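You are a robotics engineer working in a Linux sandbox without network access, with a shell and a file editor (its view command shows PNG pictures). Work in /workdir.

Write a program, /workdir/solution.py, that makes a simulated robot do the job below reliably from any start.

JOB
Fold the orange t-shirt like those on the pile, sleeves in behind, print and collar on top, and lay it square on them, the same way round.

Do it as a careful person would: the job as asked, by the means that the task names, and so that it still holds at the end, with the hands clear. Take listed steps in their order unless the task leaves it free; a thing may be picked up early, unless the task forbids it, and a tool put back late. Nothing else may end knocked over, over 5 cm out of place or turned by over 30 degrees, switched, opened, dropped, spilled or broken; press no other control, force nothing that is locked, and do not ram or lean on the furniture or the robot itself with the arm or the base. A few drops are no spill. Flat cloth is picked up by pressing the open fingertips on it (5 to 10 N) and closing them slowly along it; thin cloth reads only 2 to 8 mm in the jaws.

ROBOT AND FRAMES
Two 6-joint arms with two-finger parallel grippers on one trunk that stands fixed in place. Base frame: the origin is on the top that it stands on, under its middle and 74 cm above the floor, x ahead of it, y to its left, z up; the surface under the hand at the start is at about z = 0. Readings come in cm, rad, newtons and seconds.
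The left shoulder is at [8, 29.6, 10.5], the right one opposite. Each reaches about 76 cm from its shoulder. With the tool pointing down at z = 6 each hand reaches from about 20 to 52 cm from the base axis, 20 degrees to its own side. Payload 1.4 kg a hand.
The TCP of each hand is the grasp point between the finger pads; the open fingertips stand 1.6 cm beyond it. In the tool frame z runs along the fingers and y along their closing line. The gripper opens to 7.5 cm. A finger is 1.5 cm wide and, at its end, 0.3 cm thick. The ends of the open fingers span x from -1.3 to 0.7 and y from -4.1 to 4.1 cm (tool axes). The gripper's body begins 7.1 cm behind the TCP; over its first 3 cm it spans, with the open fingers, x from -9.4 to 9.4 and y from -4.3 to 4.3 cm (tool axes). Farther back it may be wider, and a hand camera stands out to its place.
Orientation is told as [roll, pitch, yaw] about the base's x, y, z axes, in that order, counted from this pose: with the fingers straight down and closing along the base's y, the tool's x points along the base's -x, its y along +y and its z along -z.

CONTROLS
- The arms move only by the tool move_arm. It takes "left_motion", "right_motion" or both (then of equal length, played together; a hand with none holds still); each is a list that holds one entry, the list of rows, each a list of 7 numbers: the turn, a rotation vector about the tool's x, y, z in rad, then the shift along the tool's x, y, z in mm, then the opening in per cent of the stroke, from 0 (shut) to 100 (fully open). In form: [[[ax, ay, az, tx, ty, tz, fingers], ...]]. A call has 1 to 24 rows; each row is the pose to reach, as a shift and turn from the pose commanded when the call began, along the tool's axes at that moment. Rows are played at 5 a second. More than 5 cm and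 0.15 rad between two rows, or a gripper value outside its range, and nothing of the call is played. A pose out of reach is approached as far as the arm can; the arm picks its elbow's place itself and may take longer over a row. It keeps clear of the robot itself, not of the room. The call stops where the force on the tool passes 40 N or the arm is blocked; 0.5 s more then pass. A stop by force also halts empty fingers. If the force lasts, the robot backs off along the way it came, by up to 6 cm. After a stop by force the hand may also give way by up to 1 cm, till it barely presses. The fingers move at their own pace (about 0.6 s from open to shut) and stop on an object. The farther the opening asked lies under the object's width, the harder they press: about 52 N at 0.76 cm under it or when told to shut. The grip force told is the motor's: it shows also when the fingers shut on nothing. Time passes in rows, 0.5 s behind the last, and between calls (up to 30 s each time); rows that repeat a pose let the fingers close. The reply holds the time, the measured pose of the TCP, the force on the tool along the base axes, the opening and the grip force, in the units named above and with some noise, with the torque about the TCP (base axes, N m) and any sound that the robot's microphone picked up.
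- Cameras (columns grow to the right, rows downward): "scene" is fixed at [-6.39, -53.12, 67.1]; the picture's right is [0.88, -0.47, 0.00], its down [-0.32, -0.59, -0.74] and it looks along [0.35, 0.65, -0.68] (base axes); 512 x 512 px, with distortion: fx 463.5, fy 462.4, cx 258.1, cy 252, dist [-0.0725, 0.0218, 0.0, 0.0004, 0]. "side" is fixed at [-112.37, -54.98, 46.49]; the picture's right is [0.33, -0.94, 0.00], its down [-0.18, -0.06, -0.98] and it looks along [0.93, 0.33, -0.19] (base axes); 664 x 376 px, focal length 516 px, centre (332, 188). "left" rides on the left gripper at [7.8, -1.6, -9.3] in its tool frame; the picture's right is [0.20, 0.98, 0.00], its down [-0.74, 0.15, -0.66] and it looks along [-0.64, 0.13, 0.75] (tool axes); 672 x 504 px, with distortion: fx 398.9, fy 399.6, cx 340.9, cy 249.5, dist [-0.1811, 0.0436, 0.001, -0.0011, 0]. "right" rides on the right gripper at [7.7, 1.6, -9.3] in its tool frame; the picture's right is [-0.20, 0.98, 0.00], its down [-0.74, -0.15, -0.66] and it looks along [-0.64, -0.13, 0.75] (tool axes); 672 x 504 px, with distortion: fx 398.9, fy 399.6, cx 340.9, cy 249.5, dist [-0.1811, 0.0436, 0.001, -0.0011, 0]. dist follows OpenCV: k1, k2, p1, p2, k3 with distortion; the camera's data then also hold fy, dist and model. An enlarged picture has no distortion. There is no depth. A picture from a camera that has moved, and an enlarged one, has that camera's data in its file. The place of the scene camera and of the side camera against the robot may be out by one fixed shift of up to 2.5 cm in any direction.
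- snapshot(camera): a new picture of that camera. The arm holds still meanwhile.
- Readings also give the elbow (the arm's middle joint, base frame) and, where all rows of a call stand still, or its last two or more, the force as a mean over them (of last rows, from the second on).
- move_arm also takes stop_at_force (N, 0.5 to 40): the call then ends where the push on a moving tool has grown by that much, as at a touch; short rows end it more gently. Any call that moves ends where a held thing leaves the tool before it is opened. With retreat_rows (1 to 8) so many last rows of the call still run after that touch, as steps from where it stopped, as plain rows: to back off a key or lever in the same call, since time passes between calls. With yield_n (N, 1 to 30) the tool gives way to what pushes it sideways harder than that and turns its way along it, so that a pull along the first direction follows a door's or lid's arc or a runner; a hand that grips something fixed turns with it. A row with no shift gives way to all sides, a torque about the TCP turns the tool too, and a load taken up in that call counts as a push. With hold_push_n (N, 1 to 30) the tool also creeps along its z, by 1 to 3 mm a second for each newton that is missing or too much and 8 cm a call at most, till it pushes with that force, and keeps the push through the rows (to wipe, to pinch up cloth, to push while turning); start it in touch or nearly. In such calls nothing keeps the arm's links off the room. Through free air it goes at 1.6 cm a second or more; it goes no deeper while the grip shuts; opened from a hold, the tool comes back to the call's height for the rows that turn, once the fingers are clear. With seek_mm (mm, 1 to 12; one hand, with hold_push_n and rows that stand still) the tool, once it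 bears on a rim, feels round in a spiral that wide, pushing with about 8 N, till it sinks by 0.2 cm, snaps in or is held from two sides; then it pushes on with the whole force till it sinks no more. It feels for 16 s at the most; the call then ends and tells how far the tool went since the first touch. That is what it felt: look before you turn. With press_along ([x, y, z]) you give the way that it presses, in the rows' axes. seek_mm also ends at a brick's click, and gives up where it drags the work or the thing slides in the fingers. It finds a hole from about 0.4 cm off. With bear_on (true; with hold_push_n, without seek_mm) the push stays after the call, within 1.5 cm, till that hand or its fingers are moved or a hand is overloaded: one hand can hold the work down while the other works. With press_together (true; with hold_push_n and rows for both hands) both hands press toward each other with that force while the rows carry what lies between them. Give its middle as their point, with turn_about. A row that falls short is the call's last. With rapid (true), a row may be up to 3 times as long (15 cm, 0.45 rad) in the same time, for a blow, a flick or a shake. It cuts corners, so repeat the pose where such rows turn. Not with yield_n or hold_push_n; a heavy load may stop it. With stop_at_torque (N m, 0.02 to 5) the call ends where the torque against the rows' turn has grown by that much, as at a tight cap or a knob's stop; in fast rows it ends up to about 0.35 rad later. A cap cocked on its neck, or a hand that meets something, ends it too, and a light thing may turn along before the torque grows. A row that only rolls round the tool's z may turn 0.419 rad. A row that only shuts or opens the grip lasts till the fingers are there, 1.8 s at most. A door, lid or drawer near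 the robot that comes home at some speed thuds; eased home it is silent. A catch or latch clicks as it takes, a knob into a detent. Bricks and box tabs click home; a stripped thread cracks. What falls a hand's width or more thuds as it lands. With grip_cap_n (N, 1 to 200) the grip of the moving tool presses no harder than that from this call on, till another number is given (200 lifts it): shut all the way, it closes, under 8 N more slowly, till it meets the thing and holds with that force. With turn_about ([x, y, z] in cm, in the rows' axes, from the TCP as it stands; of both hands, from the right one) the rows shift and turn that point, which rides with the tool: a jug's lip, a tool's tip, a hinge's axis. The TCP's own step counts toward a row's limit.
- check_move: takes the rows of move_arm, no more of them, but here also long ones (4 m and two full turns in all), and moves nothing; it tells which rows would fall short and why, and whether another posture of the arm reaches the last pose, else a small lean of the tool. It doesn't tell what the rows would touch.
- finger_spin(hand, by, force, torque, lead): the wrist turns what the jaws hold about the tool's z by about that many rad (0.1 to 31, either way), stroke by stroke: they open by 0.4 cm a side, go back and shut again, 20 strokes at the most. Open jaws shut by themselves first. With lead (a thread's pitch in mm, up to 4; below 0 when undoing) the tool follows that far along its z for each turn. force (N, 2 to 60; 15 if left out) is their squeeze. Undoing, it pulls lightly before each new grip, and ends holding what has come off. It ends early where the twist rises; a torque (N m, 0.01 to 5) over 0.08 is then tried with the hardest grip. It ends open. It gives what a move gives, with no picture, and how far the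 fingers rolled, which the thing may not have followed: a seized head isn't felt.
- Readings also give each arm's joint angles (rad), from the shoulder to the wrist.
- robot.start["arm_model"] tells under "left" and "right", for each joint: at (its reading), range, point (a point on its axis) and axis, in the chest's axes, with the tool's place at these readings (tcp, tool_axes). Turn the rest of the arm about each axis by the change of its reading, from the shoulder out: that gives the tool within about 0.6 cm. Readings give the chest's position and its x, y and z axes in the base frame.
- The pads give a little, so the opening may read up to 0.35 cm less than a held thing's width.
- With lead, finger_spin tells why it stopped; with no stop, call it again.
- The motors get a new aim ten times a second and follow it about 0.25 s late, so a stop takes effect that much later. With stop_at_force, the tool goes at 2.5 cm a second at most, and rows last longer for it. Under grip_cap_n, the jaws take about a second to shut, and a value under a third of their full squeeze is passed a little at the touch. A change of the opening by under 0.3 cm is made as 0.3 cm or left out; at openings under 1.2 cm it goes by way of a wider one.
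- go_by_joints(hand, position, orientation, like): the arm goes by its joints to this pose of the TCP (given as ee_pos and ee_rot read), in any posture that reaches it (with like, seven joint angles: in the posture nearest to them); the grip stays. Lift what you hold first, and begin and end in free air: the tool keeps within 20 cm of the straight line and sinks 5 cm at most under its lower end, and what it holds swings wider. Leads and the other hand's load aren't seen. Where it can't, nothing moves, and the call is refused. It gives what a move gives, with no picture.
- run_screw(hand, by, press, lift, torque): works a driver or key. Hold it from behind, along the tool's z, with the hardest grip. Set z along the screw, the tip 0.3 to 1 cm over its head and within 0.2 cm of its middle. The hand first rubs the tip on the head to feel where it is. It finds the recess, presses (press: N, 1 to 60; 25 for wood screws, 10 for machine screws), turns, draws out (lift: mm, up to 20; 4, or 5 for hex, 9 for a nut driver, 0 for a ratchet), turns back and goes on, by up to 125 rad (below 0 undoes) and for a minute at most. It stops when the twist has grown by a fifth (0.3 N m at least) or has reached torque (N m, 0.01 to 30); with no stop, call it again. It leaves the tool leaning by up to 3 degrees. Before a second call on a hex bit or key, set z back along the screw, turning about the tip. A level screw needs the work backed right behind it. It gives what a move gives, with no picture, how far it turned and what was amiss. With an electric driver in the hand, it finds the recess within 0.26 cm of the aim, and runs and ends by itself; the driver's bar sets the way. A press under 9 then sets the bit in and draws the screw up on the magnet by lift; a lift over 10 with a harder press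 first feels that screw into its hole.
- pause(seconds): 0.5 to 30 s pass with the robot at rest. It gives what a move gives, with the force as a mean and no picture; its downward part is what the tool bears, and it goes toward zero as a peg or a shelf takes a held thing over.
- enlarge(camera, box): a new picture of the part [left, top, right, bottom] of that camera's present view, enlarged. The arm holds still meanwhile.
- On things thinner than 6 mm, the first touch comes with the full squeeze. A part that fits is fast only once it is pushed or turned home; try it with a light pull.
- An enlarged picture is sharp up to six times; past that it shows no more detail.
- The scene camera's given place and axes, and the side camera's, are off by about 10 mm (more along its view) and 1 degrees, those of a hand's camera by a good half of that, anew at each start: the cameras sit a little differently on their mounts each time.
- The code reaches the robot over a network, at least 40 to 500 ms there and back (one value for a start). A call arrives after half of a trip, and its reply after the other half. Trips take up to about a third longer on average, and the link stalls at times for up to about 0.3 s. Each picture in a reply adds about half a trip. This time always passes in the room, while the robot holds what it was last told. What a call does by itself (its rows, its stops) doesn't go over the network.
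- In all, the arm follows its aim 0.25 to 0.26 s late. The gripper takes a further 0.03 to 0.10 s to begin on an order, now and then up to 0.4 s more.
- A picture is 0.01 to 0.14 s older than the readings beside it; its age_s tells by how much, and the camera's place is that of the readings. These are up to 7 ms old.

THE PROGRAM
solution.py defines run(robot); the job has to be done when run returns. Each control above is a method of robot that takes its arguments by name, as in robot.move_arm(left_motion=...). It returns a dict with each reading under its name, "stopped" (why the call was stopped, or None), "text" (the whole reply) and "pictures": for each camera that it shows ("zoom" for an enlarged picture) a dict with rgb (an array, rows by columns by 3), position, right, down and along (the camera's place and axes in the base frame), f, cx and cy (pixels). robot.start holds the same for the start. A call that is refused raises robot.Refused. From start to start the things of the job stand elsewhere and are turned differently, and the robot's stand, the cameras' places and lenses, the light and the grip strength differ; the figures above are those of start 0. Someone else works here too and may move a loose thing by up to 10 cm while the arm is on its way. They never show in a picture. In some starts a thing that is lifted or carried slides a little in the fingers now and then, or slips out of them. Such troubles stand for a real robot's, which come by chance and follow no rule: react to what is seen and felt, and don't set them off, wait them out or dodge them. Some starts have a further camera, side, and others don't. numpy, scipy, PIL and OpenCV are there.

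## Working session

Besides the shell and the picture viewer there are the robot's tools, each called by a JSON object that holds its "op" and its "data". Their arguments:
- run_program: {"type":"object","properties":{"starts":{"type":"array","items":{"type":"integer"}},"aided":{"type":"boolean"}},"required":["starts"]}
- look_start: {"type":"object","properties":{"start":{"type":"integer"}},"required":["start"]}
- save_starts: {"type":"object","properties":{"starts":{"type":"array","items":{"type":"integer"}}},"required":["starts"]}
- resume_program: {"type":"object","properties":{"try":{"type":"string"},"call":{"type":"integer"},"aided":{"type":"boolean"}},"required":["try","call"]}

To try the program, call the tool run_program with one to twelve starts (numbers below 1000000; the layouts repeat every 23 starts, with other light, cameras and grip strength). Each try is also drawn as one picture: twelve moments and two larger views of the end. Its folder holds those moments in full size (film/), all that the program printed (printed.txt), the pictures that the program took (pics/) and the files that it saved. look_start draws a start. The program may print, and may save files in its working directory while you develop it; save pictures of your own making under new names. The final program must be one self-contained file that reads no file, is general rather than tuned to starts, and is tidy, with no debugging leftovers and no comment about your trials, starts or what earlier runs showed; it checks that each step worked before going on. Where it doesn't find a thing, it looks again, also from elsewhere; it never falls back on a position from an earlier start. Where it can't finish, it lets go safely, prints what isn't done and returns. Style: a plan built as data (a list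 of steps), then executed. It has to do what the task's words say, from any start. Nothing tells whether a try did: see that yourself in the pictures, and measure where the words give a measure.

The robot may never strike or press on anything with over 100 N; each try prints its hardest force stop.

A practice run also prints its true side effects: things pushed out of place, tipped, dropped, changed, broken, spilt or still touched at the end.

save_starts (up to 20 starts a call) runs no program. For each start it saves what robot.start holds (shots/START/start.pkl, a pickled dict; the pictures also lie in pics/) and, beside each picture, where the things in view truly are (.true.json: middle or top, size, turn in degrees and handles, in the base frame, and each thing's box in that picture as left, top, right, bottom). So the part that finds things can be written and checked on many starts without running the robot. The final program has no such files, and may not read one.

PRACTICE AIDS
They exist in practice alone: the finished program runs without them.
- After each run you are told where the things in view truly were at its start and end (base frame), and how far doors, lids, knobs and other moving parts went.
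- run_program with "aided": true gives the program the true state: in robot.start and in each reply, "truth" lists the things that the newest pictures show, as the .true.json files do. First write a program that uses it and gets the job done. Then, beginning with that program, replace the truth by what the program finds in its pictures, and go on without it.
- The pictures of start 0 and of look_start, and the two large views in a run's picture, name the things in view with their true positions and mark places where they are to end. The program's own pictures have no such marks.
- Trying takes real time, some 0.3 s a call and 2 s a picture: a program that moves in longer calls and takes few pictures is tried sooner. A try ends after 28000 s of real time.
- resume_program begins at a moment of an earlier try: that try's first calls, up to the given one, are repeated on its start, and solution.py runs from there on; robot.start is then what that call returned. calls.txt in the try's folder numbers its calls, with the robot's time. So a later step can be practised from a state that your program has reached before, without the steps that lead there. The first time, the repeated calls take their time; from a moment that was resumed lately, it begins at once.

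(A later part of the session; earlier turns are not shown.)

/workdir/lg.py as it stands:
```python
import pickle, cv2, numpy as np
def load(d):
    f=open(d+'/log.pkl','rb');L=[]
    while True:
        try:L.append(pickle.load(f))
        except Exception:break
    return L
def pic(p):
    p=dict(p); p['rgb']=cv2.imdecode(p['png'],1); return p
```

```bash
cd /workdir && cat src/p6_shape.py src/dev.py src/e_common.py src/e8.py rooms.py t7.py t8.py src/e9.py dry.py fake.py
```

```text
# ---------------------------------------------------------------- the shirt's shape
# Points of the shirt are given as (out from its middle line, up from its hem).

HEM_CORNER, ARMPIT, CUFF_END, SLEEVE_END, NECK = np.array(
    [[16.5, 0.0], [16.5, 28.3], [20.6, 27.2], [26.6, 36.0], [5.5, 47.0]])
HALF_PATTERN = np.array([[0.0, 0.0], HEM_CORNER, ARMPIT, CUFF_END, SLEEVE_END, [15.5, 42.6], NECK, [0.0, 46.2]])


def along_edges(corners):
    """Points a cm apart along an open polygon, and its outward normals there."""
    points, normals = [], []
    for start, end in zip(corners, corners[1:]):
        count = round(np.linalg.norm(end - start))
        points += [start + (end - start) * (step + 0.5) / count for step in range(count)]
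        normals += [unit(end - start)[::-1] * [1, -1]] * count
    return np.array(points), np.array(normals)


PATTERN, PATTERN_NORMALS = (np.concatenate([half, half[::-1] * [-1, 1]]) for half in along_edges(HALF_PATTERN))


class Placement:
    """Where the shirt's own axes lie on the table; `sense` tells on which side "out" is."""

    def __init__(self, origin, collar, sense):
        self.origin, self.collar, self.sense = np.asarray(origin, float), collar, sense
        self.axes = np.stack([heading(collar - sense * np.pi / 2), heading(collar)], -2)

    def on_table(self, points):
        points = np.asarray(points, float)
        return (self.origin[..., None, :] if points.ndim > 1 else self.origin) + points @ self.axes

    def on_shirt(self, points):
        return (points[..., :2] - self.origin) @ self.axes.T


def agreement(shirt, placement, chosen, tolerance):
    """How well the chosen points of the pattern lie on the shirt's rim: 0 to 1 for each."""
    grid = shirt.grid
    cells = np.clip(np.rint((placement.on_table(PATTERN[chosen]) - grid.corner) / grid.cell), 0, len(shirt.depth) - 1)
    cells = tuple(np.moveaxis(cells.astype(int), -1, 0))
    facing = (shirt.outward[cells] * (PATTERN_NORMALS[chosen] @ placement.axes)).sum(-1)
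    return np.exp(-0.5 * (shirt.depth[cells] / tolerance) ** 2) * np.maximum(facing, 0) ** 3


def fit_pattern(shirt, weights, tolerance=1.3):
    """The placements in which the weighted part of the pattern fits the rim, as (score, placement)."""
    chosen = weights > 0
    pivot, random = np.average(PATTERN, 0, weights), np.random.default_rng(0)

    def placed(poses):
        turned = Placement(np.zeros(2), poses[..., 2], poses[..., 3]).on_table(pivot)
        return Placement(poses[..., :2] - turned, poses[..., 2], poses[..., 3])

    def score(poses, tolerance):
        return agreement(shirt, placed(poses), chosen, tolerance) @ weights[chosen] / weights.sum()

    rim = shirt.rim[::int(1.3 / shirt.grid.cell)]
    poses = np.concatenate([np.c_[rim + Placement((0, 0), collar, sense).on_table(pivot - anchor),
                                  np.tile([collar, sense], (len(rim), 1))]
                            for anchor in (HEM_CORNER, ARMPIT) for sense in (1, -1)
                            for collar in np.radians(np.arange(-180, 180, 6))])
    poses, fits = poses[np.argsort(-score(poses, 2.0))[:400]], []
    while len(poses) and len(fits) < 6:
        best = poses[0]
        poses = poses[(np.linalg.norm(poses[:, :2] - best[:2], axis=1) + 20 * np.abs(wrap(poses[:, 2] - best[2])) > 8)
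                      | (poses[:, 3] != best[3])]
        for spread in np.geomspace(1.2, 0.08, 9):
            tries = best + spread * random.normal(size=(100, 4)) * [1, 1, 0.06, 0] * (np.arange(100) > 0)[:, None]
            best = tries[score(tries, tolerance).argmax()]
        fits.append((score(best, tolerance), placed(best)))
    return sorted(fits, key=lambda fit: -fit[0])


SIDE_WEIGHTS = (PATTERN[:, 0] > 8.0) * np.where(PATTERN[:, 0] > 16.6, 1.5, 1.0)


# ---- development only
import os, pickle, time, traceback
class Spy:
    def __init__(s, robot):
        s.r = robot; s.start = robot.start; s.Refused = robot.Refused; s.log = []; s.t0 = time.time(); s.f = open("dev.txt", "w", buffering=1); s.tag = ""
        s.truth = None; s.keep("start", {}, robot.start)
    def keep(s, name, k, r):
        r2 = dict(r); r2["pictures"] = {c: {**p, "rgb": None} for c, p in (r.get("pictures") or {}).items()}
        for c, p in (r.get("pictures") or {}).items():
            if name in ("start", "snapshot", "enlarge"): r2["pictures"][c]["png"] = cv2.imencode(".png", np.ascontiguousarray(p["rgb"]), [cv2.IMWRITE_PNG_COMPRESSION, 1])[1]
        if "arms" in vars(s):
            a = s.arms; r2["state"] = {n: dict(getattr(a, n)) for n in ("command", "joints", "lead", "bias", "opening")}
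        with open("log.pkl", "ab") as f: pickle.dump((name, k, r2, s.tag), f)
        s.log.append(0)
        for t in r.get("truth") or []:
            if "neck" in t: s.truth = t
    def say(s, *a): print(*a, file=s.f)
    def __getattr__(s, name):
        def call(**k):
            r = getattr(s.r, name)(**k); s.keep(name, k, r)
            f = lambda v: "(%.1f,%.1f,%.1f)" % tuple(v)
            line = f"#{len(s.log)-1} {s.tag} {name[:4]} real={time.time()-s.t0:.0f}"
            if "t" in r: line += f" t={r['t']:.1f}"
            for h in HANDS:
                if h + "_motion" in k:
                    s.arms.reading = r; m = s.arms.measured(h)[0]; e = m - s.arms.pose(h)[0]
                    line += f" {h[0].upper()}{len(k[h+'_motion'][0])}{f(m)} e{f(e)} F{f(r[h+'_force'])} w{r[h+'_width']}"
            s.say(line, r["stopped"] or "", *[l for l in r["text"].split("\n") if "out of reach" in l or "sound" in l or "heard" in l])
            return r
        return call
    def tr(s):
        t = s.truth
        if t: s.say("   T", " ".join("(%.0f,%.0f,%.0f)" % tuple(v) for v in t["own_corners"] + [t["neck"]]), t["lies_open"], t["top_z"])
import re
START = int(re.findall(r"start(\d+)", os.getcwd())[-1]) if "start" in os.getcwd() else int(os.environ.get("START", 2))

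def restore(r, name, call):
    d = "/workdir/runs/" + name + "/"; log = []
    with open(d + "log.pkl", "rb") as f:
        while True:
            try: log.append(pickle.load(f))
            except EOFError: break
    cal = pickle.load(open(d + "cal.pkl", "rb")); now = r.start
    first = cal[5] if len(cal) > 5 else log[0][2]
    pickle.dump(tuple(cal[:5]) + (first,), open("cal.pkl", "wb"))
    r.start = first; room = Room(); arms = Arms(r, room); eyes = Eyes(r, arms); r.arms = arms; arms.reading = now
    arms.misread, eyes.mount_error, room.walls, room.edges, p = cal[:5]
    room.pile = Pile(p["centre"], p["collar"], p["size"], p["top"])
    at = max(i for i, l in enumerate(log) if abs(l[2].get("t", -9) - now["t"]) < 0.05)
    for l in log[:at + 1]:
        for t in l[2].get("truth") or []:
            if "neck" in t: r.truth = t
    if "state" in log[at][2]:
        for n, v in log[at][2]["state"].items(): setattr(arms, n, v)
    else:
        for name, k, _, _ in log[:at + 1]:
            for h in HANDS:
                if h + "_motion" in k:
                    row = np.array(k[h + "_motion"][0][-1]); p, R = arms.command[h]
                    arms.command[h] = p + R @ row[3:6] / 10, R @ Rotation.from_rotvec(row[:3]).as_matrix(); arms.opening[h] = row[6] * STROKE / 100
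        for h in HANDS: arms.joints[h] = joints_for(h, *arms.command[h])[0] + arms.misread[h] - JOINT_DROOP
    return arms, eyes
def draw(shirt, name, marks=(), lines=(), grid=None, height=0.8):
    g = grid or Grid(shirt.centre, 40, 0.2); acc = 0; ws = 1e-12
    for v in shirt.views:
        w = (v.steepness(g) ** 6 * (v.from_above(v.clear, g, height) > 0.99))[..., None]; acc = acc + w * v.from_above(v.rgb, g, height); ws = ws + w
    im = np.ascontiguousarray((acc / ws)[::-1, ::-1, ::-1].astype(np.uint8)); n = len(im) - 1
    px = lambda p: (n - ((np.asarray(p)[..., :2] - g.corner) / g.cell)[..., ::-1]).round().astype(np.int32)
    for p in px(shirt.rim[::6]): cv2.circle(im, tuple(map(int, p)), 0, (0, 255, 255), -1)
    for l in lines: cv2.polylines(im, [px(l)], True, (255, 255, 0), 1)
    for t, p in marks: cv2.circle(im, tuple(map(int, px(p))), 2, (255, 0, 0), -1); cv2.putText(im, t, tuple(map(int, px(p) + 3)), 0, 0.45, (255, 0, 0), 1)
    cv2.imwrite(name, im)

class Grip:
    def __init__(self, point, closing, slack=0.3, opening=4.0, height=0.0, shift=0.0, goal=None, turn=0.0):
        self.goal, self.turn = goal, turn
        self.point, self.closing, self.slack, self.opening, self.height, self.shift = np.asarray(point)[:2], unit(np.asarray(closing, float)), slack, opening, height, shift
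def edge_grip(edge, inward, bite=2.5, opening=4.0, **k):
    return Grip(edge + (bite - opening / 2) * inward, inward, opening=opening, shift=0.35 * opening, **k)
def tipped(way, angle):
    """Turn that swings down-pointing fingers toward a level direction."""
    return Rotation.from_rotvec(angle * np.array([way[1], -way[0], 0.0])).as_matrix()
def upright(R):
    ax = np.cross(R[:, 2], -UP) + 1e-9; return Rotation.from_rotvec(unit(ax) * np.arccos(np.clip(-R[2, 2], -1, 1))).as_matrix() @ R
def snap(arms, *cams):
    for c in cams: arms.robot.snapshot(camera=c)
def pinch(arms, grips, force=4.0):
    cost, grips = arms.share_out(grips); cost, ways = arms.pinch_plan(grips)
    if not ways: raise Failure("no way to pinch")
    for h in grips:
        if len(grips) == 1: arms.make_way(OTHER[h], balls_of(h, np.array([*ways[h], arms.joints[h]])), RADII, 14)
    arms.travel({h: w[0] for h, w in ways.items()}, {h: g.opening for h, g in grips.items()})
    arms.play({h: [w[1]] for h, w in ways.items()}); arms.trim(grips)
    arms.play({h: [w[2], w[2] + push_offset(h, w[2], -force * UP)] for h, w in ways.items()}, 8.0)
    snap(arms, *grips); end = {}
    for h, g in grips.items():
        p, R = pose_of(h, ways[h][2]); end[h] = joints_for(h, p + at_height(g.shift * g.closing, 0.0), R)[0]
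    arms.play({h: [j + push_offset(h, j, -(force + 2) * UP)] for h, j in end.items()}, openings=dict.fromkeys(grips, 0.0), rows=7)
    arms.play({h: [j, j + (ways[h][1] - ways[h][2]) / 2] for h, j in end.items()})
    snap(arms, *grips)
    if min(arms.width(h) for h in grips) < 0.08: raise Failure("empty")
    return {h: (tip_of(h, j)[0], upright(tip_of(h, j)[1])) for h, j in end.items()}
def release(arms, hands, op=2.5):
    snap(arms, *hands)
    arms.play({}, openings=dict.fromkeys(hands, op), rows=1)
    P = {h: arms.pose(h) for h in hands}
    arms.carry({h: [(p - 4 * R[:, 2], R), (p - 5 * R[:, 2] + 4 * UP, R)] for h, (p, R) in P.items()}, 12)
def fold_over(arms, held, line, out, tilt=0.8, top=9.0, land=1.2):
    paths = {}
    for h, (p, R) in held.items():
        rad = (p[:2] - line) @ out
        paths[h] = [(at_height(p[:2] - rad * (1 - np.cos(a)) * out, land + min(0.8 * rad, top) * np.sin(a)), tipped(out, tilt * min(a / 2.2, 1)) @ R) for a in np.linspace(0, np.pi, 6)[1:]]
        if len(held) == 1: arms.make_way(OTHER[h], np.array([q + 8 * UP for q, _ in paths[h]]), 10.0)
    arms.carry(paths, 14); release(arms, held)
def rectangle(s, along):
    pts = s.grid.points[s.mask]; a = bearing(along) + np.radians(np.arange(-20, 20, 0.5))
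    lo, hi = np.percentile(pts @ heading(np.r_[a - np.pi / 2, a]).T, [2, 98], axis=0).reshape(2, 2, -1)
    i = (hi - lo).prod(0).argmin(); ax = heading(np.array([a[i] - np.pi / 2, a[i]]))
    return (lo + hi)[:, i] / 2 @ ax, ax, (hi - lo)[:, i] / 0.96
def variant():
    for i in range(99):
        try: os.mkdir("/tmp/var/%d" % i); return i
        except FileExistsError: pass
def run(robot):
    r = Spy(robot)
    try: go(r, *restore(r, BASE, 0))
    except Exception: r.say(traceback.format_exc()); print("failed")
def scoop_axes(d, tilt, sign):
    z = at_height(d * np.sin(tilt), -np.cos(tilt)); y = sign * at_height(d * np.cos(tilt), np.sin(tilt))
    return np.stack([np.cross(y, z), y, z], 1)
def J(h, tip, R):
    j, slack = joints_for(h, tip - FINGER_BEYOND * R[:, 2], R)
    if slack < 0.02: raise Failure(f"no reach {tip} {j} {slack}")
    return j
BASE = "012_start2"
def go(r, arms, eyes):
    n = [0]; V = variant(); r.say("variant", V, time.ctime())
    def look(pts):
        r.tag = "look%d" % n[0]; s = eyes.outline(pts); r.tr(); r.tag = "work"
        t = r.truth; K = np.array(t["own_corners"] + [t["neck"]])[:, :2]; r.say("   area", s.area)
        draw(s, "top%d.png" % n[0], zip("1234n", K), grid=Grid(s.centre, 30, 0.15)); n[0] += 1
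        return s
    def rim(p): return s.rim[np.linalg.norm(s.rim - p, axis=1).argmin()]
    pl = Placement((24.6, -24.7), 1.488, 1)
    s = look(pl.on_table(np.maximum(PATTERN[::9], [-12, -9])))
    sc, pl = fit_pattern(s, 1.0 * (PATTERN[:, 0] > -9))[0]; out, along = pl.axes
    G = [edge_grip(rim(pl.on_table([-11, t])), out, 2.8) for t in (7, 39)]
    s0 = [pl.on_shirt(rim(pl.on_table([-11, t])))[0] for t in (7, 39)]; r.say("s0", s0)
    held = pinch(arms, G)
    def P(stages): return {h: [(at_height(pl.on_table([s0[i] + ds, (6.5, 39.5)[i]]), z - low * (1 - i)), tipped(-out, t) @ held[h][1]) for ds, z, low, t in stages] for i, h in enumerate(("right", "left"))}
    arms.carry(P([(2, 7, 0, -0.2), (0, 20, 3, -0.2)]), 14); r.tr(); snap(arms, "scene")
    arms.carry(P([(9, 19, 0, 0), (17, 14.5, 0, 0.2)]), 14); r.tr(); snap(arms, "scene")
    arms.carry(P([(24, 8, 0, 0.4), (29, 1.8, 0, 0.5)]), 14); snap(arms, "scene")
    release(arms, HANDS)
    box = lambda w, t0, t1: np.array([[x, t] for x in (-w, 0, w) for t in np.linspace(t0, t1, 5)])
    s = look(pl.on_table(box(13, -2, 49) + [9, 0]))
    c, ax, size = rectangle(s, along); r.say("rect", c, np.degrees(bearing(ax[1])), size)
    deliver(r, arms, eyes, s, c, ax, size, V)
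def deliver(r, arms, eyes, s, c, ax, size, V):
    def rim(p): return s.rim[np.linalg.norm(s.rim - p, axis=1).argmin()]
    top = ((s.rim - c) @ ax[1]).max()
    E = {h: rim(c + [-SIDE[h] * size[0] / 2, top - 24.5] @ ax) for h in HANDS}
    G = {h: edge_grip(E[h], SIDE[h] * ax[0], 2.8, slack=0.15) for h in HANDS}
    pile = arms.room.pile; cb = pile.collar + 0.3; cd, nd = heading(cb), heading(cb + np.pi / 2); fold = pile.centre - 8.5 * pile.axes[1] + 3 * nd
    turn = wrap(cb - bearing(ax[1]))
    for h, g in G.items(): g.goal, g.turn = fold + 10 * cd + SIDE[h] * 9 * nd, turn
    arms.share_out = lambda _: (0, G)
    held = pinch(arms, [])
    m = (E["left"] + E["right"]) / 2; half = np.linalg.norm(E["left"] - E["right"]) / 2 - 1.3
    def P(stages): return {h: [(at_height(q + SIDE[h] * half * heading(b + np.pi / 2), z), tipped(-SIDE[h] * heading(b + np.pi / 2), 0.5) @ spin(2, b - bearing(ax[1])) @ held[h][1]) for q, z, b in stages] for h in HANDS}
    b0 = bearing(ax[1])
    arms.carry(P([(m, 10, b0), (m, 30, b0)]), 12); r.tr(); snap(arms, "scene", "side")
    arms.carry(P([(np.array([42, -20.]), 30, b0 + 0.6 * turn), (fold + 22 * cd, 28, b0 + turn)]), 15); r.tr(); snap(arms, "scene", "side")
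    arms.carry(P([(fold + 10 * cd, 18, b0 + turn)]), 10); snap(arms, "scene")
    arms.carry(P([(fold + 3 * cd, 10.5, b0 + turn), (fold, 6.3, b0 + turn)]), 10); snap(arms, "scene")
    release(arms, HANDS)
    s.views = eyes.look_around("right", ring(pile.centre, 15.0), 2, 40.0); r.tr(); snap(arms, "scene")
    draw(s, "top9.png", grid=Grid(pile.centre, 20, 0.1), height=5.5)
import numpy as np
from solution import *
PILES={0:(40,-43,-52),3:(42,-31.5,-37),5:(44,-28.5,-63),6:(51,-37,-17),7:(48,-40,-53),8:(41,-44,-51),9:(50,-45,-28),11:(47,-26,-59),14:(41,-37,-64),16:(42,-42,-31),17:(52,-37,-30),18:(41,-40,-18),20:(49,-43,-65),22:(39,-35,-43),
2:(23,-52,-107),4:(27,-49,-86),10:(29,-28,-109),13:(29,-25,-63),15:(29,-42,-102),19:(26,-37,-84),1:(-22,-21,-135),12:(-18,-21,-115),21:(-25,-21,-155)}
def room_of(k):
    r=Room(); H=lambda a:heading(np.radians(a))
    if k in (2,4,10,13,15,19): r.walls=[(H(0),62)]; r.edges=[(H(90),38),(H(180),7)]
    elif k in (1,12,21): r.walls=[(H(-45),49)]; r.edges=[(H(135),22)]
    else: r.walls=[(H(45),48)]; r.edges=[(H(135),22),(H(-135),22)]
    x,y,a=PILES[k]; r.pile=Pile(np.array([x,y],float),np.radians(a+90),np.array([21.5,23.]),4.1); return r
import pickle,glob,collections,re,numpy as np,solution as S
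np.set_printoptions(precision=1,suppress=True,linewidth=200)
D=sum((pickle.load(open(f,'rb')) for f in glob.glob('runs/019*/probe.pkl')),[])
for d in D:
    m=sorted((int(r),w) for r,w in re.findall(r'row (\d+): ([^;)]*)',d['text']))
    d['row'],d['why']=(m[0][0]-1,m[0][1]) if m else (24,'ok')
if __name__=='__main__':
    print(len(D),collections.Counter((d['kind'],d['why'][:40]) for d in D).most_common(16))
    for k in ('arm','both'):
        for d in [d for d in D if d['kind']==k][:1]: print(k,d['text'][:600],'\n')
from t7 import *
from scipy import optimize
A=[d for d in D if d['kind']=='arm' and 'other arm' in d['why'] and d['row']>4]
J={h:np.array([d['rows'][h][d['row']-1] if h in d['hands'] else d['cmd'][h] for d in A]) for h in S.HANDS}
B={h:S.balls_of(h,J[h],4.) for h in S.HANDS}
G=np.linalg.norm(B['left'][:,:,None]-B['right'][:,None],axis=-1)-S.RADII[:,None]-S.RADII
g=G.min((1,2)); print(len(A),np.percentile(g,[0,1,5,25,50,75,95,99,100]))
def frames(h,j):
    sh,el,kn,wr,al=S.arm_points(h,j); Y=S.spin(2,j[:,0]); p=np.cumsum(j[:,1:4],1); P,R=S.pose_of(h,j)
    return [(sh,Y@S.spin(1,p[:,0])),(el,Y@S.spin(1,p[:,1]-S.FOREARM_BEND)),(kn,Y@S.spin(1,p[:,2])),(P,R)]
def seg(a,b,c,d):
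    u,v,w=b-a,d-c,a-c; dot=lambda x,y:(x*y).sum(-1); A_,B_,C_,D_,E_=dot(u,u)+1e-9,dot(u,v),dot(v,v)+1e-9,dot(u,w),dot(v,w)
    s=np.clip((B_*E_-C_*D_)/(A_*C_-B_*B_+1e-9),0,1); t=np.clip((B_*s+E_)/C_,0,1); s=np.clip((B_*t-D_)/A_,0,1)
    return np.linalg.norm(w+s[...,None]*u-t[...,None]*v,axis=-1)
F={h:frames(h,J[h]) for h in S.HANDS}
def ends(F,links,X): return [np.stack([F[l][0]+F[l][1]@x[k:k+3] for l,x in zip(links,X)],1) for k in (0,3)]
def gaps(F,links,X):
    (a,b),(c,d)=(ends(F[h],links,X) for h in S.HANDS)
    return seg(a[:,:,None],b[:,:,None],c[:,None],d[:,None])-X[:,6,None]-X[:,6]
def fit(links,X0):
    X0=np.array(X0,float); X=X0
    for fs in (2,.5):
        r=optimize.least_squares(lambda x:np.r_[gaps(F,links,x.reshape(-1,7)).min((1,2)),0.05*(x-X0.ravel())],X.ravel(),loss='soft_l1',f_scale=fs,max_nfev=25); X=r.x.reshape(-1,7)
    G=gaps(F,links,X); g=G.min((1,2)); print(np.c_[links,X,np.bincount(np.r_[G.min(1).argmin(1),G.min(2).argmin(1)],minlength=len(X))],np.percentile(g,[0,1,5,25,50,75,95,99,100]))
    return X,g
if __name__=='__main__':
    X,g=fit([0,1,2,3,3,3],[[0,0,0,0,0,26,5],[0,0,0,0,0,25,5],[0,0,0,0,0,7,5],[-4.4,0,-16,-4.4,0,-9,5],[-8,0,-8,8,0,-10,4],[-3,0,-7,0,0,0,3]])
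import pickle, os, re, time
def run(robot):
    START = int(re.findall(r"start(\d+)", os.getcwd() + "start0")[0])
    room = Room(); room.walls = [(heading(np.radians(a)), o) for a, o in ((0, 60), (90, 75), (-90, 75))]; arms = Arms(robot, room); rng = np.random.default_rng(START); out = []
    lo, hi = np.array([-1.9, -0.8, 0.5, -1.0, -1.3, -1.95]), np.array([1.9, 1.3, 2.7, 1.45, 1.3, 1.95]); t0 = time.time()
    def tg(b): return gap(b[..., :-3, :], RADII[:-3], TRUNK_BALLS[:, :3], TRUNK_BALLS[:, 3])
    def sg(b): return gap(b[..., :13, :], RADII[:13], b[..., -5:, :], RADII[-5:])
    while time.time() - t0 < 330:
        J = {h: rng.uniform(lo, hi, (3000, 6)) for h in HANDS}; B = {h: balls_of(h, J[h]) for h in HANDS}
        g = gap(B["left"], RADII, B["right"], RADII)
        ok = (g > 8) & (g < 16)
        for h in HANDS: ok &= (room.crowding(B[h], 10.0, 3.0) == 0) & (pose_of(h, J[h])[1][:, 2, 2] < -0.1) & (pose_of(h, J[h])[0][:, 2] < 45)
        if not ok.any(): continue
        i = ok.argmax(); op = {h: rng.choice([0.5, 4.0, 7.5]) for h in HANDS}
        try: arms.travel({h: J[h][i] for h in HANDS}, op, 12.0)
        except Failure: continue
        for k in range(30):
            kind = rng.choice(["arm", "both", "trunk", "self"], p=[0.55, 0.2, 0.17, 0.08]); h = HANDS[rng.integers(2)]; hs = HANDS if kind == "both" else [h]
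            sh = np.linspace(0, 1, 40)[:, None]
            W = {q: arms.joints[q] + sh * ((np.clip(arms.joints[q] + rng.normal(size=(40, 6)) * [0.5, 0.5, 0.5, 0.7, 0.7, 1.0], lo - [0.5, 0, 0, 0, 0, 0], hi + [0.5, 0, 0, 0, 0, 0]) - arms.joints[q])[:, None] * (q in hs)) for q in HANDS}
            B = {q: balls_of(q, W[q], op[q]) for q in HANDS}
            G = {"arm": gap(B["left"], RADII, B["right"], RADII), "trunk": np.minimum(tg(B["left"]), tg(B["right"])), "self": np.minimum(sg(B["left"]), sg(B["right"]))}
            g = G.pop("arm" if kind == "both" else kind); rest = np.minimum(*G.values())
            end = (g < -3).argmax(1); good = [n for n in range(40) if end[n] > 0 and rest[n, :end[n]].min() > 4]
            if not good: continue
            n = good[0]; first = max((g[n] < 8).argmax(), 0.2 * end[n]); pl = np.r_[np.linspace(0, first, 5)[1:], np.linspace(first, end[n], 21)[1:]] / 39
            rows = {q: W[q][n, 0] + pl[:, None] * (W[q][n, -1] - W[q][n, 0]) for q in HANDS}; M = {}
            for q in hs:
                p, R = pose_of(q, rows[q]); o, F = arms.command[q]
                M[q + "_motion"] = [np.c_[Rotation.from_matrix(F.T @ R).as_rotvec(), 10 * (p - o) @ F, np.full(24, op[q] / 0.075).clip(0, 100)].tolist()]
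            try: text = robot.check_move(**M)["text"]
            except robot.Refused as e: text = "refused " + str(e)
            out.append(dict(kind=str(kind), hands=hs, rows=rows, op=op, text=text, cmd={q: joints_for(q, *arms.command[q])[0] for q in HANDS}, now={q: arms.measured_joints(q) for q in HANDS}))
        pickle.dump(out, open("probe.pkl", "wb"))
    print(len(out))
import fake,solution as S,numpy as np,os,time,lg,sys,copy,pickle
rb=fake.Fake(2)
L=lg.load('/workdir/runs/'+sys.argv[1]); pics=rb.start['pictures']; rb.start=dict(L[int(sys.argv[2])][2]); rb.start['pictures']=pics
o=pickle.load(open('/workdir/cache/009_start2_look3.pkl','rb')); rb.start['truth']=[o['truth']]; rb.st=copy.copy(rb.start)
res=S.restore
def restore(*a):
    arms,eyes=res(*a); rb.c=dict(arms.command); return arms,eyes
S.restore=restore
n=[int(sys.argv[3])]
def cm(views,grid,h):
    q=S.Placement((24.6,-24.7),1.488,1).on_shirt(grid.points); m=S.inside(S.PATTERN,q)&(q[...,0]>-10.5); st=m&(q[...,0]<10.5)
    q=S.Placement((33,-25),1.488,1).on_shirt(grid.points); s2=S.inside(S.PATTERN,q)&(abs(q[...,0])<10.5)
    M=[m,s2,s2,s2&(q[...,1]>23)]; n[0]+=1
    return 1.0*M[min(n[0]-1,3)],np.ones(m.shape,bool)
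S.cloth_map=cm
t=time.time();S.run(rb);print(time.time()-t)
# kinematic stand-in robot for dry runs
import pickle,numpy as np,copy,json
from scipy.spatial.transform import Rotation as Rot
import solution as S
class Fake:
    class Refused(Exception): pass
    def __init__(s,start):
        s.start=pickle.load(open(f'/workdir/shots/{start}/start.pkl','rb'))
        s.start['truth']=json.load(open(f'/workdir/shots/{start}/pics/000_scene.true.json'))['things']
        s.st=copy.copy(s.start); s.c={h:(np.array(s.st[h+'_ee_pos']),Rot.from_euler('xyz',s.st[h+'_ee_rot']).as_matrix()@S.TOOL_DOWN) for h in S.HANDS}
    def move_arm(s,**k):
        m=3 if k.get('rapid') else 1
        for h in S.HANDS:
            if h+'_motion' in k:
                p,R=q0=s.c[h]
                for i,r in enumerate(k[h+'_motion'][0]):
                    q=(p+R@np.array(r[3:6])/10,R@Rot.from_rotvec(r[:3]).as_matrix())
                    if S.joints_for(h,*q)[1]<-0.02: print('!!!! unreachable',h,i,q[0],S.joints_for(h,*q))
                    if np.linalg.norm(q[0]-q0[0])>5*m or S.angle_between(q[1],q0[1])>0.15*m: print('!!!! too long',np.linalg.norm(q[0]-q0[0]),S.angle_between(q[1],q0[1]))
                    q0=q
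                s.c[h]=q;n=i+1; s.st[h+'_width']=max(0.3,round(r[6]*.075,2))
                s.st[h+'_ee_pos']=list(q[0].round(2));s.st[h+'_ee_rot']=list(Rot.from_matrix(q[1]@S.TOOL_DOWN).as_euler('xyz'))
        s.st['t']+=n*.2+.5
        return copy.copy(s.st)
    def snapshot(s,camera): return {**s.st,'pictures':{camera:s.st['pictures'][camera]}}
    def pause(s,seconds): return s.st
    def check_move(s,**k): return {'text':'ok'}
    def go_by_joints(s,**k): return s.st
```

```bash
cd /workdir && python3 t7.py && cat t6.py && tail -30 runs/017_start2/dev.txt && cat src/e4.py src/e5.py
```

```text
3373 [(('arm', 'the arm would meet the other arm'), 1375), (('both', 'the arm would meet the other arm'), 567), (('trunk', "the arm would meet the robot's body"), 403), (('both', 'ok'), 395), (('arm', 'ok'), 394), (('self', "the arm would meet the robot's body"), 164), (('self', 'ok'), 36), (('trunk', 'ok'), 19), (('arm', "the arm would meet the robot's body"), 10), (('both', "the arm would meet the robot's body"), 6), (('arm', "the arm can't take that pose from this p"), 1), (('arm', 'joint 1 at its end (1 is at the shoulder'), 1), (('arm', 'joint 6 at its end (1 is at the shoulder'), 1), (('trunk', "the arm can't take that pose from this p"), 1)]
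arm right hand would fall short: row 20, 21, 22, 23, 24 (row 20: the arm would meet the other arm; short by 0.4 cm and 0.017 rad; no clear posture reaches the last pose from here; it does with the tool turned by [-0.035, 0.279, 0.436] rad about the base axes) 

both right hand would fall short: row 17, 18 (row 17: the arm would meet the other arm; short by 0.7 cm and 0.035 rad; another posture of the arm reaches the last pose) 

import lg,pickle,glob,numpy as np,solution as S,sys
np.set_printoptions(precision=1,suppress=True,linewidth=200)
for d in sys.argv[1:]:
    try: L=lg.load(d)
    except Exception: continue
    for i,l in enumerate(L):
        t=l[2].get('text','')
        if 'meet' in t or 'itself' in t:
            r=l[2]; print(d,i,[x for x in t.split('\n') if 'meet' in x])
            prev=[q[2] for q in L[:i] if 't' in q[2]][-1]; J={}
            for h in S.HANDS:
                p,R=prev['state']['command'][h] if 'state' in prev else (np.array(prev[h+'_ee_pos']),S.Rotation.from_euler('xyz',prev[h+'_ee_rot']).as_matrix()@S.TOOL_DOWN)
                rows=np.array([[0]*7]+l[1].get(h+'_motion',[[]])[0],float)
                J[h]=S.joints_for(h,p+rows[:,3:6]@R.T/10,R@S.Rotation.from_rotvec(rows[:,:3]).as_matrix())[0]
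            B={h:S.balls_of(h,J[h],r[h+'_width']) for h in S.HANDS}
            print(' same',S.gap(B['left'],S.RADII,B['right'],S.RADII))
            print(' L vs R0',S.gap(B['left'],S.RADII,B['right'][0],S.RADII))
            print(' R vs L0',S.gap(B['left'][0],S.RADII,B['right'],S.RADII))
#44 work move real=136 t=286.6 L2(27.8,-3.7,1.7) e(0.3,-0.9,-0.3) F(-1.2,-0.6,-3.8) w0.52 R2(46.2,-2.4,2.6) e(1.2,0.2,0.6) F(-0.2,-0.7,-3.1) w0.3 
#45 work snap real=138 
#46 work snap real=140 
#47 work move real=152 t=290.0 L14(26.6,-2.9,15.6) e(0.0,-0.2,-14.4) F(1.1,4.1,-6.1) w0.52 R14(46.1,-2.9,18.7) e(0.4,-0.2,-11.3) F(-1.5,-1.0,-4.1) w0.3  left hand out of reach, approached as far as the arm can: row 9 (row 9: the arm would meet the other arm; short by 1.6 cm and 0.017 rad)
#48 work go_b real=156 t=290.9 
#49 work go_b real=159 t=291.9 
Traceback (most recent call last):
  File "solution.py", line 1223, in run
    try: go(r, *restore(r, BASE, 0))
         ~~^^^^^^^^^^^^^^^^^^^^^^^^^
  File "solution.py", line 1255, in go
    deliver(r, arms, eyes, s, c, ax, size, V)
    ~~~~~~~^^^^^^^^^^^^^^^^^^^^^^^^^^^^^^^^^^
  File "solution.py", line 1269, in deliver
    arms.carry(P([(m, 10, b0), (m, 30, b0)]), 12); r.tr(); snap(arms, "scene", "side")
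    ~~~~~~~~~~^^^^^^^^^^^^^^^^^^^^^^^^^^^^^^^^^^^
  File "solution.py", line 452, in carry
    self.play(ways, speed, **options)
    ~~~~~~~~~^^^^^^^^^^^^^^^^^^^^^^^^
  File "solution.py", line 293, in play
    self.send({hand: between(way, places) for hand, way in ways.items()},
    ~~~~~~~~~^^^^^^^^^^^^^^^^^^^^^^^^^^^^^^^^^^^^^^^^^^^^^^^^^^^^^^^^^^^^
  File "solution.py", line 324, in send
    raise Failure(reason)
<run_path>.Failure: a pose was out of reach


def probe(r, arms):
    rng = np.random.default_rng(START); out = []
    lo, hi = [-2.4, -0.7, 0.6, -1.2, -1.3, -1.98], [2.4, 1.3, 2.7, 1.47, 1.3, 1.98]
    def gaps(h, j, o):
        b = balls_of(h, j); n = len(HAND_BALLS)
        return np.stack([gap(b, RADII, balls_of(OTHER[h], o), RADII), gap(b[..., :-3, :], RADII[:-3], TRUNK_BALLS[:, :3], TRUNK_BALLS[:, 3]),
                gap(b[..., :n, :], RADII[:n], b[..., -5:, :], RADII[-5:]), (b[..., :n, 2] - RADII[:n]).min(-1) + 8,
                ((b[..., 8, :2] - b[..., -1, :2]) * unit(b[..., -2, :2] - b[..., -1, :2])).sum(-1)], -1)
    t0 = time.time()
    while time.time() - t0 < 500:
        h = HANDS[rng.integers(2)]; o = OTHER[h]; kind = len(out) % 3
        B = rng.uniform(lo, hi, (300, 6)); O = rng.uniform(lo, hi, (300, 6)); A = np.clip(B + rng.normal(size=B.shape) * 0.25, lo, hi)
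        if kind == 0: B[:, 0] = -SIDE[h] * abs(B[:, 0]) * 0.6; O[:, 0] = -SIDE[o] * abs(O[:, 0]) * 0.6; A[:, 0] = B[:, 0] + rng.normal(size=300) * .3
        else: O[:] = arms.joints[o]
        gA, gB = gaps(h, A, O), gaps(h, B, O)
        ok = np.flatnonzero((gA.min(1) > 5) & (gB[:, kind] < -2) & (np.delete(gB, kind, 1).min(1) > 4))
        for i in ok[:6]:
            s = np.linspace(0, 1, 7)[1:, None]
            W = {h: np.r_[arms.joints[h] + s * (A[i] - arms.joints[h]), A[i] + np.linspace(0, 1, 19)[1:, None] * (B[i] - A[i])], o: np.r_[arms.joints[o] + s * (O[i] - arms.joints[o]), [O[i]] * 18]}
            if min(gaps(h, W[h][:6], W[o][:6]).min(), gaps(o, W[o][:6], W[h][:6]).min()) < 4: continue
            m = {}
            for k in HANDS:
                p, R = arms.command[k]; P, X = pose_of(k, W[k])
                m[k + "_motion"] = [np.c_[Rotation.from_matrix(R.T @ X).as_rotvec(), 10 * (P - p) @ R, np.full(24, 100.)].tolist()]
            try: out.append((h, kind, W, r.r.check_move(**m)["text"]))
            except r.Refused as e: out.append((h, kind, W, "refused " + str(e)))
            break
    pickle.dump(out, open("probe.pkl", "wb"))

def draw(shirt, name, marks=()):
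    g = shirt.grid; acc = 0; ws = 1e-6
    for v in shirt.views:
        w = (v.steepness(g) ** 6 * (v.from_above(v.clear, g, 0.4) > 0.99))[..., None]; acc = acc + w * v.from_above(v.rgb, g, 0.8); ws = ws + w
    im = np.ascontiguousarray((acc / ws)[::-1, ::-1, ::-1].astype(np.uint8)); n = len(im) - 1
    px = lambda p: (n - ((np.asarray(p)[..., :2] - g.corner) / g.cell)[..., ::-1]).round().astype(np.int32)
    cv2.polylines(im, [px(shirt.rim)], True, (0, 255, 255), 1)
    for t, p in marks: cv2.circle(im, tuple(map(int, px(p))), 2, (255, 0, 0), -1); cv2.putText(im, t, tuple(map(int, px(p) + 3)), 0, 0.45, (255, 0, 0), 1)
    cv2.imwrite(name, im)

def pinch(arms, eyes, grips, opening=4.5, force=4.0):
    """grips: hand -> (point, closing, slack)"""
    r = arms.robot
    opts = {h: arms.pinch_postures(h, np.array(g[0][:2]), g[1], g[2]) for h, g in grips.items()}
    if len(grips) == 2:
        c = opts["left"][2][:, None] + opts["right"][2] + 1.5 * arms_crowding(balls_of("left", opts["left"][0], opening)[:, None], balls_of("right", opts["right"][0], opening)[None])
        pick = dict(zip(HANDS, np.unravel_index(c.argmin(), c.shape)))
    else: pick = dict.fromkeys(grips, 0)
    down = {h: opts[h][0][i] for h, i in pick.items()}; above = {h: opts[h][1][i] for h, i in pick.items()}
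    high = {}
    for h in grips:
        p, R = pose_of(h, above[h]); j, c = arms.postures(h, p + 5 * UP, R); high[h] = j[np.argmin(c + ((j - above[h]) ** 2).sum(1))]
        if len(grips) == 1: arms.make_way(OTHER[h], balls_of(h, np.array([high[h], down[h], arms.joints[h]])), RADII, 8)
    arms.travel(high, dict.fromkeys(grips, opening))
    arms.play({h: [above[h]] for h in grips}); arms.trim(grips)
    for h in grips: r.snapshot(camera=h)
    press = {h: down[h] + push_offset(h, down[h], -force * UP) for h in grips}
    arms.play({h: [down[h], press[h]] for h in grips}, 8.0)
    for attempt in range(2):
        try:
            if CLOSE == 0: arms.play({h: [press[h] + push_offset(h, down[h], -2.0 * UP)] for h in grips}, openings=dict.fromkeys(grips, 0.0), rows=7)
            else: arms.play({h: [press[h]] for h in grips}, openings=dict.fromkeys(grips, 0.0), rows=CLOSE)
            break
        except Failure: pass
    held = {h: pose_of(h, down[h]) for h in grips}
    arms.play({h: [above[h], high[h]] for h in grips})
    for h in grips: r.snapshot(camera=h)
    if min(arms.width(h) for h in grips) < 0.08: raise Failure("empty")
    return held
def release(arms, hands, op=3.5):
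    arms.play({}, openings=dict.fromkeys(hands, op), rows=1)
    arms.carry({h: [(arms.pose(h)[0] + 8 * UP, arms.pose(h)[1])] for h in hands})
def shake(arms, hands, n=3):
    rows = {}
    for h in hands:
        q = arms.joints[h].copy(); dq = np.array([0, 0.06, -0.17, -0.05, 0, 0]); q[2] = max(q[2], 0.7)
        rows[h] = np.array([q + dq, q - dq] * n + [arms.joints[h]])
    arms.send(rows, {h: np.zeros(len(rows[h])) for h in hands})
YC = 6.0
def lay2(arms, held, span, height=56):
    r = arms.robot
    line = bearing(held["left"][0] - held["right"][0])
    W = {h: spin(2, wrap(np.pi / 2 - line)) @ held[h][1] for h in HANDS}
    P = lambda pts, sp: {h: [(np.array([x, YC + SIDE[h] * sp / 2, z], float), W[h]) for x, z in pts] for h in HANDS}
    sp = max(min(span, np.linalg.norm(held["left"][0] - held["right"][0])), 22)
    arms.carry(P([(34, 30), (40, height)], sp), 25)
    while sp < 72:
        got = np.linalg.norm(arms.measured("left")[0] - arms.measured("right")[0])
        if sp - got > 3.5: break
        sp = max(sp + 7, span); arms.carry(P([(40, height)], sp))
    r.say("   span", sp, got); sp = got + 0.5
    shake(arms, HANDS)
    r.tr(); r.snapshot(camera="scene")
    if "side" in r.start["pictures"]: r.snapshot(camera="side")
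    low = min(p[2] for p in r.truth["own_corners"] + [r.truth["neck"]]); L = height - low + 2
    arms.carry(P([(50, L + 2), (50, L - 6), (max(50 - L * 0.7, 22), 11), (max(50 - L, 15), 4)], sp), 20)
    arms.carry(P([(max(50 - L, 15), 3.5)], sp - 2))
    release(arms, HANDS)
def string(arms, h, held, height):
    p, R = held[h]; s = SIDE[h]
    path = {h: [(np.array([40, YC - s * 20, height]), R), (np.array([40, YC - s * 27, height - 12]), R), (np.array([40, YC + s * 24, 5.]), R)]}
    if h == "right": path = {h: [(np.array([25, 11, 64.]), R), (np.array([22, 16, 52.]), R), (np.array([50, -27, 5.]), R)]}
    arms.travel({OTHER[h]: np.array([-s * 1.0, -0.7, 1.9, 1.3, 0, 0.])})
    arms.carry({h: path[h][:1]}, 25); arms.robot.tr(); arms.robot.snapshot(camera="scene")
    arms.carry({h: path[h][1:]}, 22)
    release(arms, [h])
CLOSE = [0, 1, 2][START // 23 % 3]
def run(robot):
    r = Spy(robot); room = Room()
    arms = r.arms = Arms(r, room)
    try:
        if START >= 2300: probe(r, arms)
        else: go(r, arms, Eyes(r, arms))
    except Exception: r.say(traceback.format_exc()); print("failed")
def go(r, arms, eyes):
    r.tag = "survey"; middle, views = survey(arms, eyes); room = arms.room; p = room.pile
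    r.say("SURVEY", [(round(np.degrees(bearing(n))), float(o)) for n, o in room.walls + room.edges], "pile", p.centre.round(1), round(np.degrees(p.collar) - 90, 1), p.size.round(1), round(p.top, 1))
    r.say("ERR", *[np.degrees(arms.misread[h]).round(1) for h in HANDS], *[eyes.mount_error[h][:3].round(1) for h in HANDS])
    pickle.dump((arms.misread, eyes.mount_error, room.walls, room.edges, vars(p)), open("cal.pkl", "wb"))
    n = [0]
    def look(c=(33.0, YC), rad=26):
        r.tag = "look%d" % n[0]; s = eyes.outline(ring(np.array(c), rad)); r.tr(); r.tag = "work"
        t = r.truth; K = np.array(t["own_corners"] + [t["neck"]])[:, :2]; r.say("   area", s.area)
        draw(s, "top%d.png" % n[0], zip("1234n", K)); n[0] += 1
        return s, K
    s, K = look(middle, 16)
    if abs(bearing(room.walls[0][0])) > 0.3: return
    across = START // 69 % 2
    def grip(p, slack=0.5, across=across):
        p = s.rim[np.linalg.norm(s.rim - p, axis=1).argmin()]; d = s.inward(p)
        return (p + (1.6 if across else 1.0) * d, bearing(d) + across * np.pi / 2, slack)
    def far(p): return s.rim[np.linalg.norm(s.rim - p, axis=1).argmax()]
    def pair(a, b):
        if a[1] < b[1]: a, b = b, a
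        return pinch(arms, eyes, {"left": grip(a), "right": grip(b)})
    def step1(): string(arms, "left", pinch(arms, eyes, {"left": grip(K[4], 1.0)}), 56)
    def step2(): string(arms, "right", pinch(arms, eyes, {"right": grip(far([40, 60]))}), 65)
    def step3(): a = far([40, 60]); lay2(arms, pair(a, far(a)), 58, 45)
    def step4(): lay2(arms, pair(K[0], K[1]), 38)
    def step5(): lay2(arms, pair(K[2], K[3]), 42)
    for f in (step1, step2, step3, step4, step5):
        for attempt in range(2):
            try: f(); done = True
            except Failure as e:
                r.say("FAIL", f.__name__, e); done = False; arms.play({}, openings=dict.fromkeys(HANDS, STROKE))
            s, K = look()
            if done: break

class Grip:
    def __init__(self, point, closing, slack=0.3, opening=4.0, height=0.0, shift=0.0, goal=None, turn=0.0):
        self.goal, self.turn = goal, turn
        self.point, self.closing, self.slack, self.opening, self.height, self.shift = np.asarray(point)[:2], unit(np.asarray(closing, float)), slack, opening, height, shift
def edge_grip(edge, inward, bite=2.5, opening=4.0, **k):
    return Grip(edge + (bite - opening / 2) * inward, inward, opening=opening, shift=0.35 * opening, **k)
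def tipped(way, angle):
    """Turn that swings down-pointing fingers toward a level direction."""
    return Rotation.from_rotvec(angle * np.array([way[1], -way[0], 0.0])).as_matrix()
def upright(R):
    ax = np.cross(R[:, 2], -UP) + 1e-9; return Rotation.from_rotvec(unit(ax) * np.arccos(np.clip(-R[2, 2], -1, 1))).as_matrix() @ R
def snap(arms, *cams):
    for c in cams: arms.robot.snapshot(camera=c)
def pinch(arms, grips, force=4.0):
    cost, grips = arms.share_out(grips); cost, ways = arms.pinch_plan(grips)
    if not ways: raise Failure("no way to pinch")
    for h in grips:
        if len(grips) == 1: arms.make_way(OTHER[h], balls_of(h, np.array([*ways[h], arms.joints[h]])), RADII, 14)
    arms.travel({h: w[0] for h, w in ways.items()}, {h: g.opening for h, g in grips.items()})
    arms.play({h: [w[1]] for h, w in ways.items()}); arms.trim(grips)
    arms.play({h: [w[2], w[2] + push_offset(h, w[2], -force * UP)] for h, w in ways.items()}, 8.0)
    snap(arms, *grips); end = {}
    for h, g in grips.items():
        p, R = pose_of(h, ways[h][2]); end[h] = joints_for(h, p + at_height(g.shift * g.closing, 0.0), R)[0]
    arms.play({h: [j + push_offset(h, j, -(force + 2) * UP)] for h, j in end.items()}, openings=dict.fromkeys(grips, 0.0), rows=7)
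    arms.play({h: [j, j + (ways[h][1] - ways[h][2]) / 2] for h, j in end.items()})
    snap(arms, *grips)
    if min(arms.width(h) for h in grips) < 0.08: raise Failure("empty")
    return {h: (tip_of(h, j)[0], upright(tip_of(h, j)[1])) for h, j in end.items()}
def release(arms, hands, op=2.5):
    snap(arms, *hands)
    arms.play({}, openings=dict.fromkeys(hands, op), rows=1)
    P = {h: arms.pose(h) for h in hands}
    arms.carry({h: [(p - 4 * R[:, 2], R), (p - 5 * R[:, 2] + 4 * UP, R)] for h, (p, R) in P.items()}, 12)
def fold_over(arms, held, line, out, tilt=0.8, top=9.0, land=1.2):
    paths = {}
    for h, (p, R) in held.items():
        rad = (p[:2] - line) @ out
        paths[h] = [(at_height(p[:2] - rad * (1 - np.cos(a)) * out, land + min(0.8 * rad, top) * np.sin(a)), tipped(out, tilt * min(a / 2.2, 1)) @ R) for a in np.linspace(0, np.pi, 6)[1:]]
        if len(held) == 1: arms.make_way(OTHER[h], np.array([q + 8 * UP for q, _ in paths[h]]), 10.0)
    arms.carry(paths, 14); release(arms, held)
def rectangle(s, along):
    pts = s.grid.points[s.mask]; a = bearing(along) + np.radians(np.arange(-20, 20, 0.5))
    lo, hi = np.percentile(pts @ heading(np.r_[a - np.pi / 2, a]).T, [2, 98], axis=0).reshape(2, 2, -1)
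    i = (hi - lo).prod(0).argmin(); ax = heading(np.array([a[i] - np.pi / 2, a[i]]))
    return (lo + hi)[:, i] / 2 @ ax, ax, (hi - lo)[:, i] / 0.96
def variant():
    for i in range(99):
        try: os.mkdir("/tmp/var/%d" % i); return i
        except FileExistsError: pass
def run(robot):
    r = Spy(robot)
    try: go(r, *restore(r, "009_start2", 131))
    except Exception: r.say(traceback.format_exc()); print("failed")
def go(r, arms, eyes):
    n = [0]; V = variant(); r.say("variant", V, time.ctime())
    def look(c, rad=26):
        r.tag = "look%d" % n[0]; s = eyes.outline(ring(np.array(c), rad)); r.tr(); r.tag = "work"
        t = r.truth; K = np.array(t["own_corners"] + [t["neck"]])[:, :2]; r.say("   area", s.area)
        draw(s, "top%d.png" % n[0], zip("1234n", K)); n[0] += 1
        return s, K
    def rim(p): return s.rim[np.linalg.norm(s.rim - p, axis=1).argmin()]
    s, K = look((38, 5))
    a, b = rim(K[1]), rim(K[2])
    pl = Placement((27, -22), np.pi / 2, -1); out = pl.axes[0]
    turn = wrap(bearing(pl.on_table(SLEEVE_END) - pl.on_table(HEM_CORNER)) - bearing(b - a)); line = unit(b - a)
    G = [edge_grip(p, unit(s.inward(p) + V * l), 3.0, goal=pl.on_table(q), turn=turn) for p, l, q in ((a, line, HEM_CORNER), (b, -line, SLEEVE_END))]
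    held = pinch(arms, G)
    at = {"right": np.array([15.0, 1.5]), "left": np.array([24.5, 35.0])}
    def P(stages, pull=0.0): return {h: [(at_height(pl.on_table([c + d + (q[0] - c) * np.cos(np.radians(f)), q[1] + pull * np.sign(q[1] - 20)]), z + (q[0] - c) * np.sin(np.radians(f))), tipped(out, t) @ spin(2, turn) @ held[h][1]) for c, f, d, z, t in stages] for h, q in at.items()}
    arms.carry(P([(-5, 90, -14, 0, 0), (-27, 90, 6, 5, 0)]), 22)
    arms.carry(P([(-27, 90, 6, 5, 0)], 1.5)); r.tr(); snap(arms, "scene", "side")
    arms.carry(P([(-27, 90, -1, 2, 0), (-22, 86, 0, 0, 0), (-10, 78, 0, 0, -0.2), (2, 58, 0, 0.5, -0.5), (10.8, 55, 0, 0.8, -0.3)], 0.7), 15); r.tr(); snap(arms, "scene")
    arms.carry(P([(10.8, 95, 0, 0.3, 0), (10.8, 140, 0, 0.3, 0.5), (10.8, 180, 0, 1.5, 0.7)], 0.3), 15)
    release(arms, HANDS)
    s, K = look((35, 0))
    w = 1.0 * (PATTERN[:, 0] > -9); sc, pl = fit_pattern(s, w)[0]; r.say("fit", sc, pl.origin, pl.collar, pl.sense); out, along = pl.axes
    draw(s, "top1.png", zip("1234n", K), [pl.on_table(PATTERN)])
    a, b = (s.rim[((s.rim - p) @ d - 0.3 * np.linalg.norm(s.rim - p, axis=1)).argmax()] for p, d in ((pl.on_table(HEM_CORNER), unit(out - along)), (pl.on_table(SLEEVE_END), unit(out + 0.3 * along))))
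    G = [edge_grip(a + 1.2 * along, -out, 2.2), edge_grip(b, s.inward(b), 3.5)]
    for g in ([G] if V == 0 else [G[1:], G[:1]]):
        fold_over(arms, pinch(arms, g), pl.on_table([10.8, 0]), out)
        s, K = look((30, 0))
    c, ax, size = rectangle(s, along); r.say("rect", c, np.degrees(bearing(ax[1])), size)
    e = 1 if V == 0 else -1
    ends = [rim(c + k * size[1] / 2 * ax[1]) for k in (e, -e)]
    held = pinch(arms, [edge_grip(ends[0], -e * ax[1], 2.5)])
    fold_over(arms, held, np.mean(ends, 0) + e * 0.7 * ax[1], e * ax[1], top=12, land=2.0)
    s, K = look(c - e * 11 * ax[1], 16)
    c, ax, size = rectangle(s, along); r.say("rect", c, np.degrees(bearing(ax[1])), size)
    pile = arms.room.pile; cd = heading(pile.collar - 0.35); inward = -e * ax[1]
    turn = wrap(bearing(e * cd) - bearing(inward)); cd = -cd; goal = pile.centre + 8.5 * cd
    g = edge_grip(rim(c - size[1] / 2 * inward), inward, 4.5, 6.5, goal=goal, turn=turn, slack=0.3); g.shift = 1.0
    arms.share_out = lambda G: (0, {"right": G[0]})
    (p, R), = pinch(arms, [g]).values()
    arms.travel({"left": np.array([1.0, -0.7, 1.9, 1.3, 0, 0.])})
    arms.carry({"right": [(p + at_height(6 * inward, 13), R), (p + at_height(16 * inward, 21), R), (p + at_height(17 * inward, 31), R)]}, 14); r.tr(); snap(arms, "scene", "right")
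    R = spin(2, turn) @ R
    arms.carry({"right": [(np.array([38, -28, 32.]), spin(2, -turn / 2) @ R), (at_height(goal - 17 * cd, 31), R)]}, 18); r.tr(); snap(arms, "scene", "right")
    arms.carry({"right": [(at_height(goal - d * cd, z + pile.top), tipped(-cd, t) @ R) for d, z, t in ((18, 20, 0), (13, 15, 0.2), (3, 6, 0.6), (0, 1.5, 0.7))]}, 10)
    release(arms, ["right"], 4.0)
    s.views = eyes.look_around("right", ring(pile.centre, 15.0), 2, 40.0); r.tr(); snap(arms, "scene")
    draw(s, "top9.png", grid=Grid(pile.centre, 20, 0.1), height=5.5)
```

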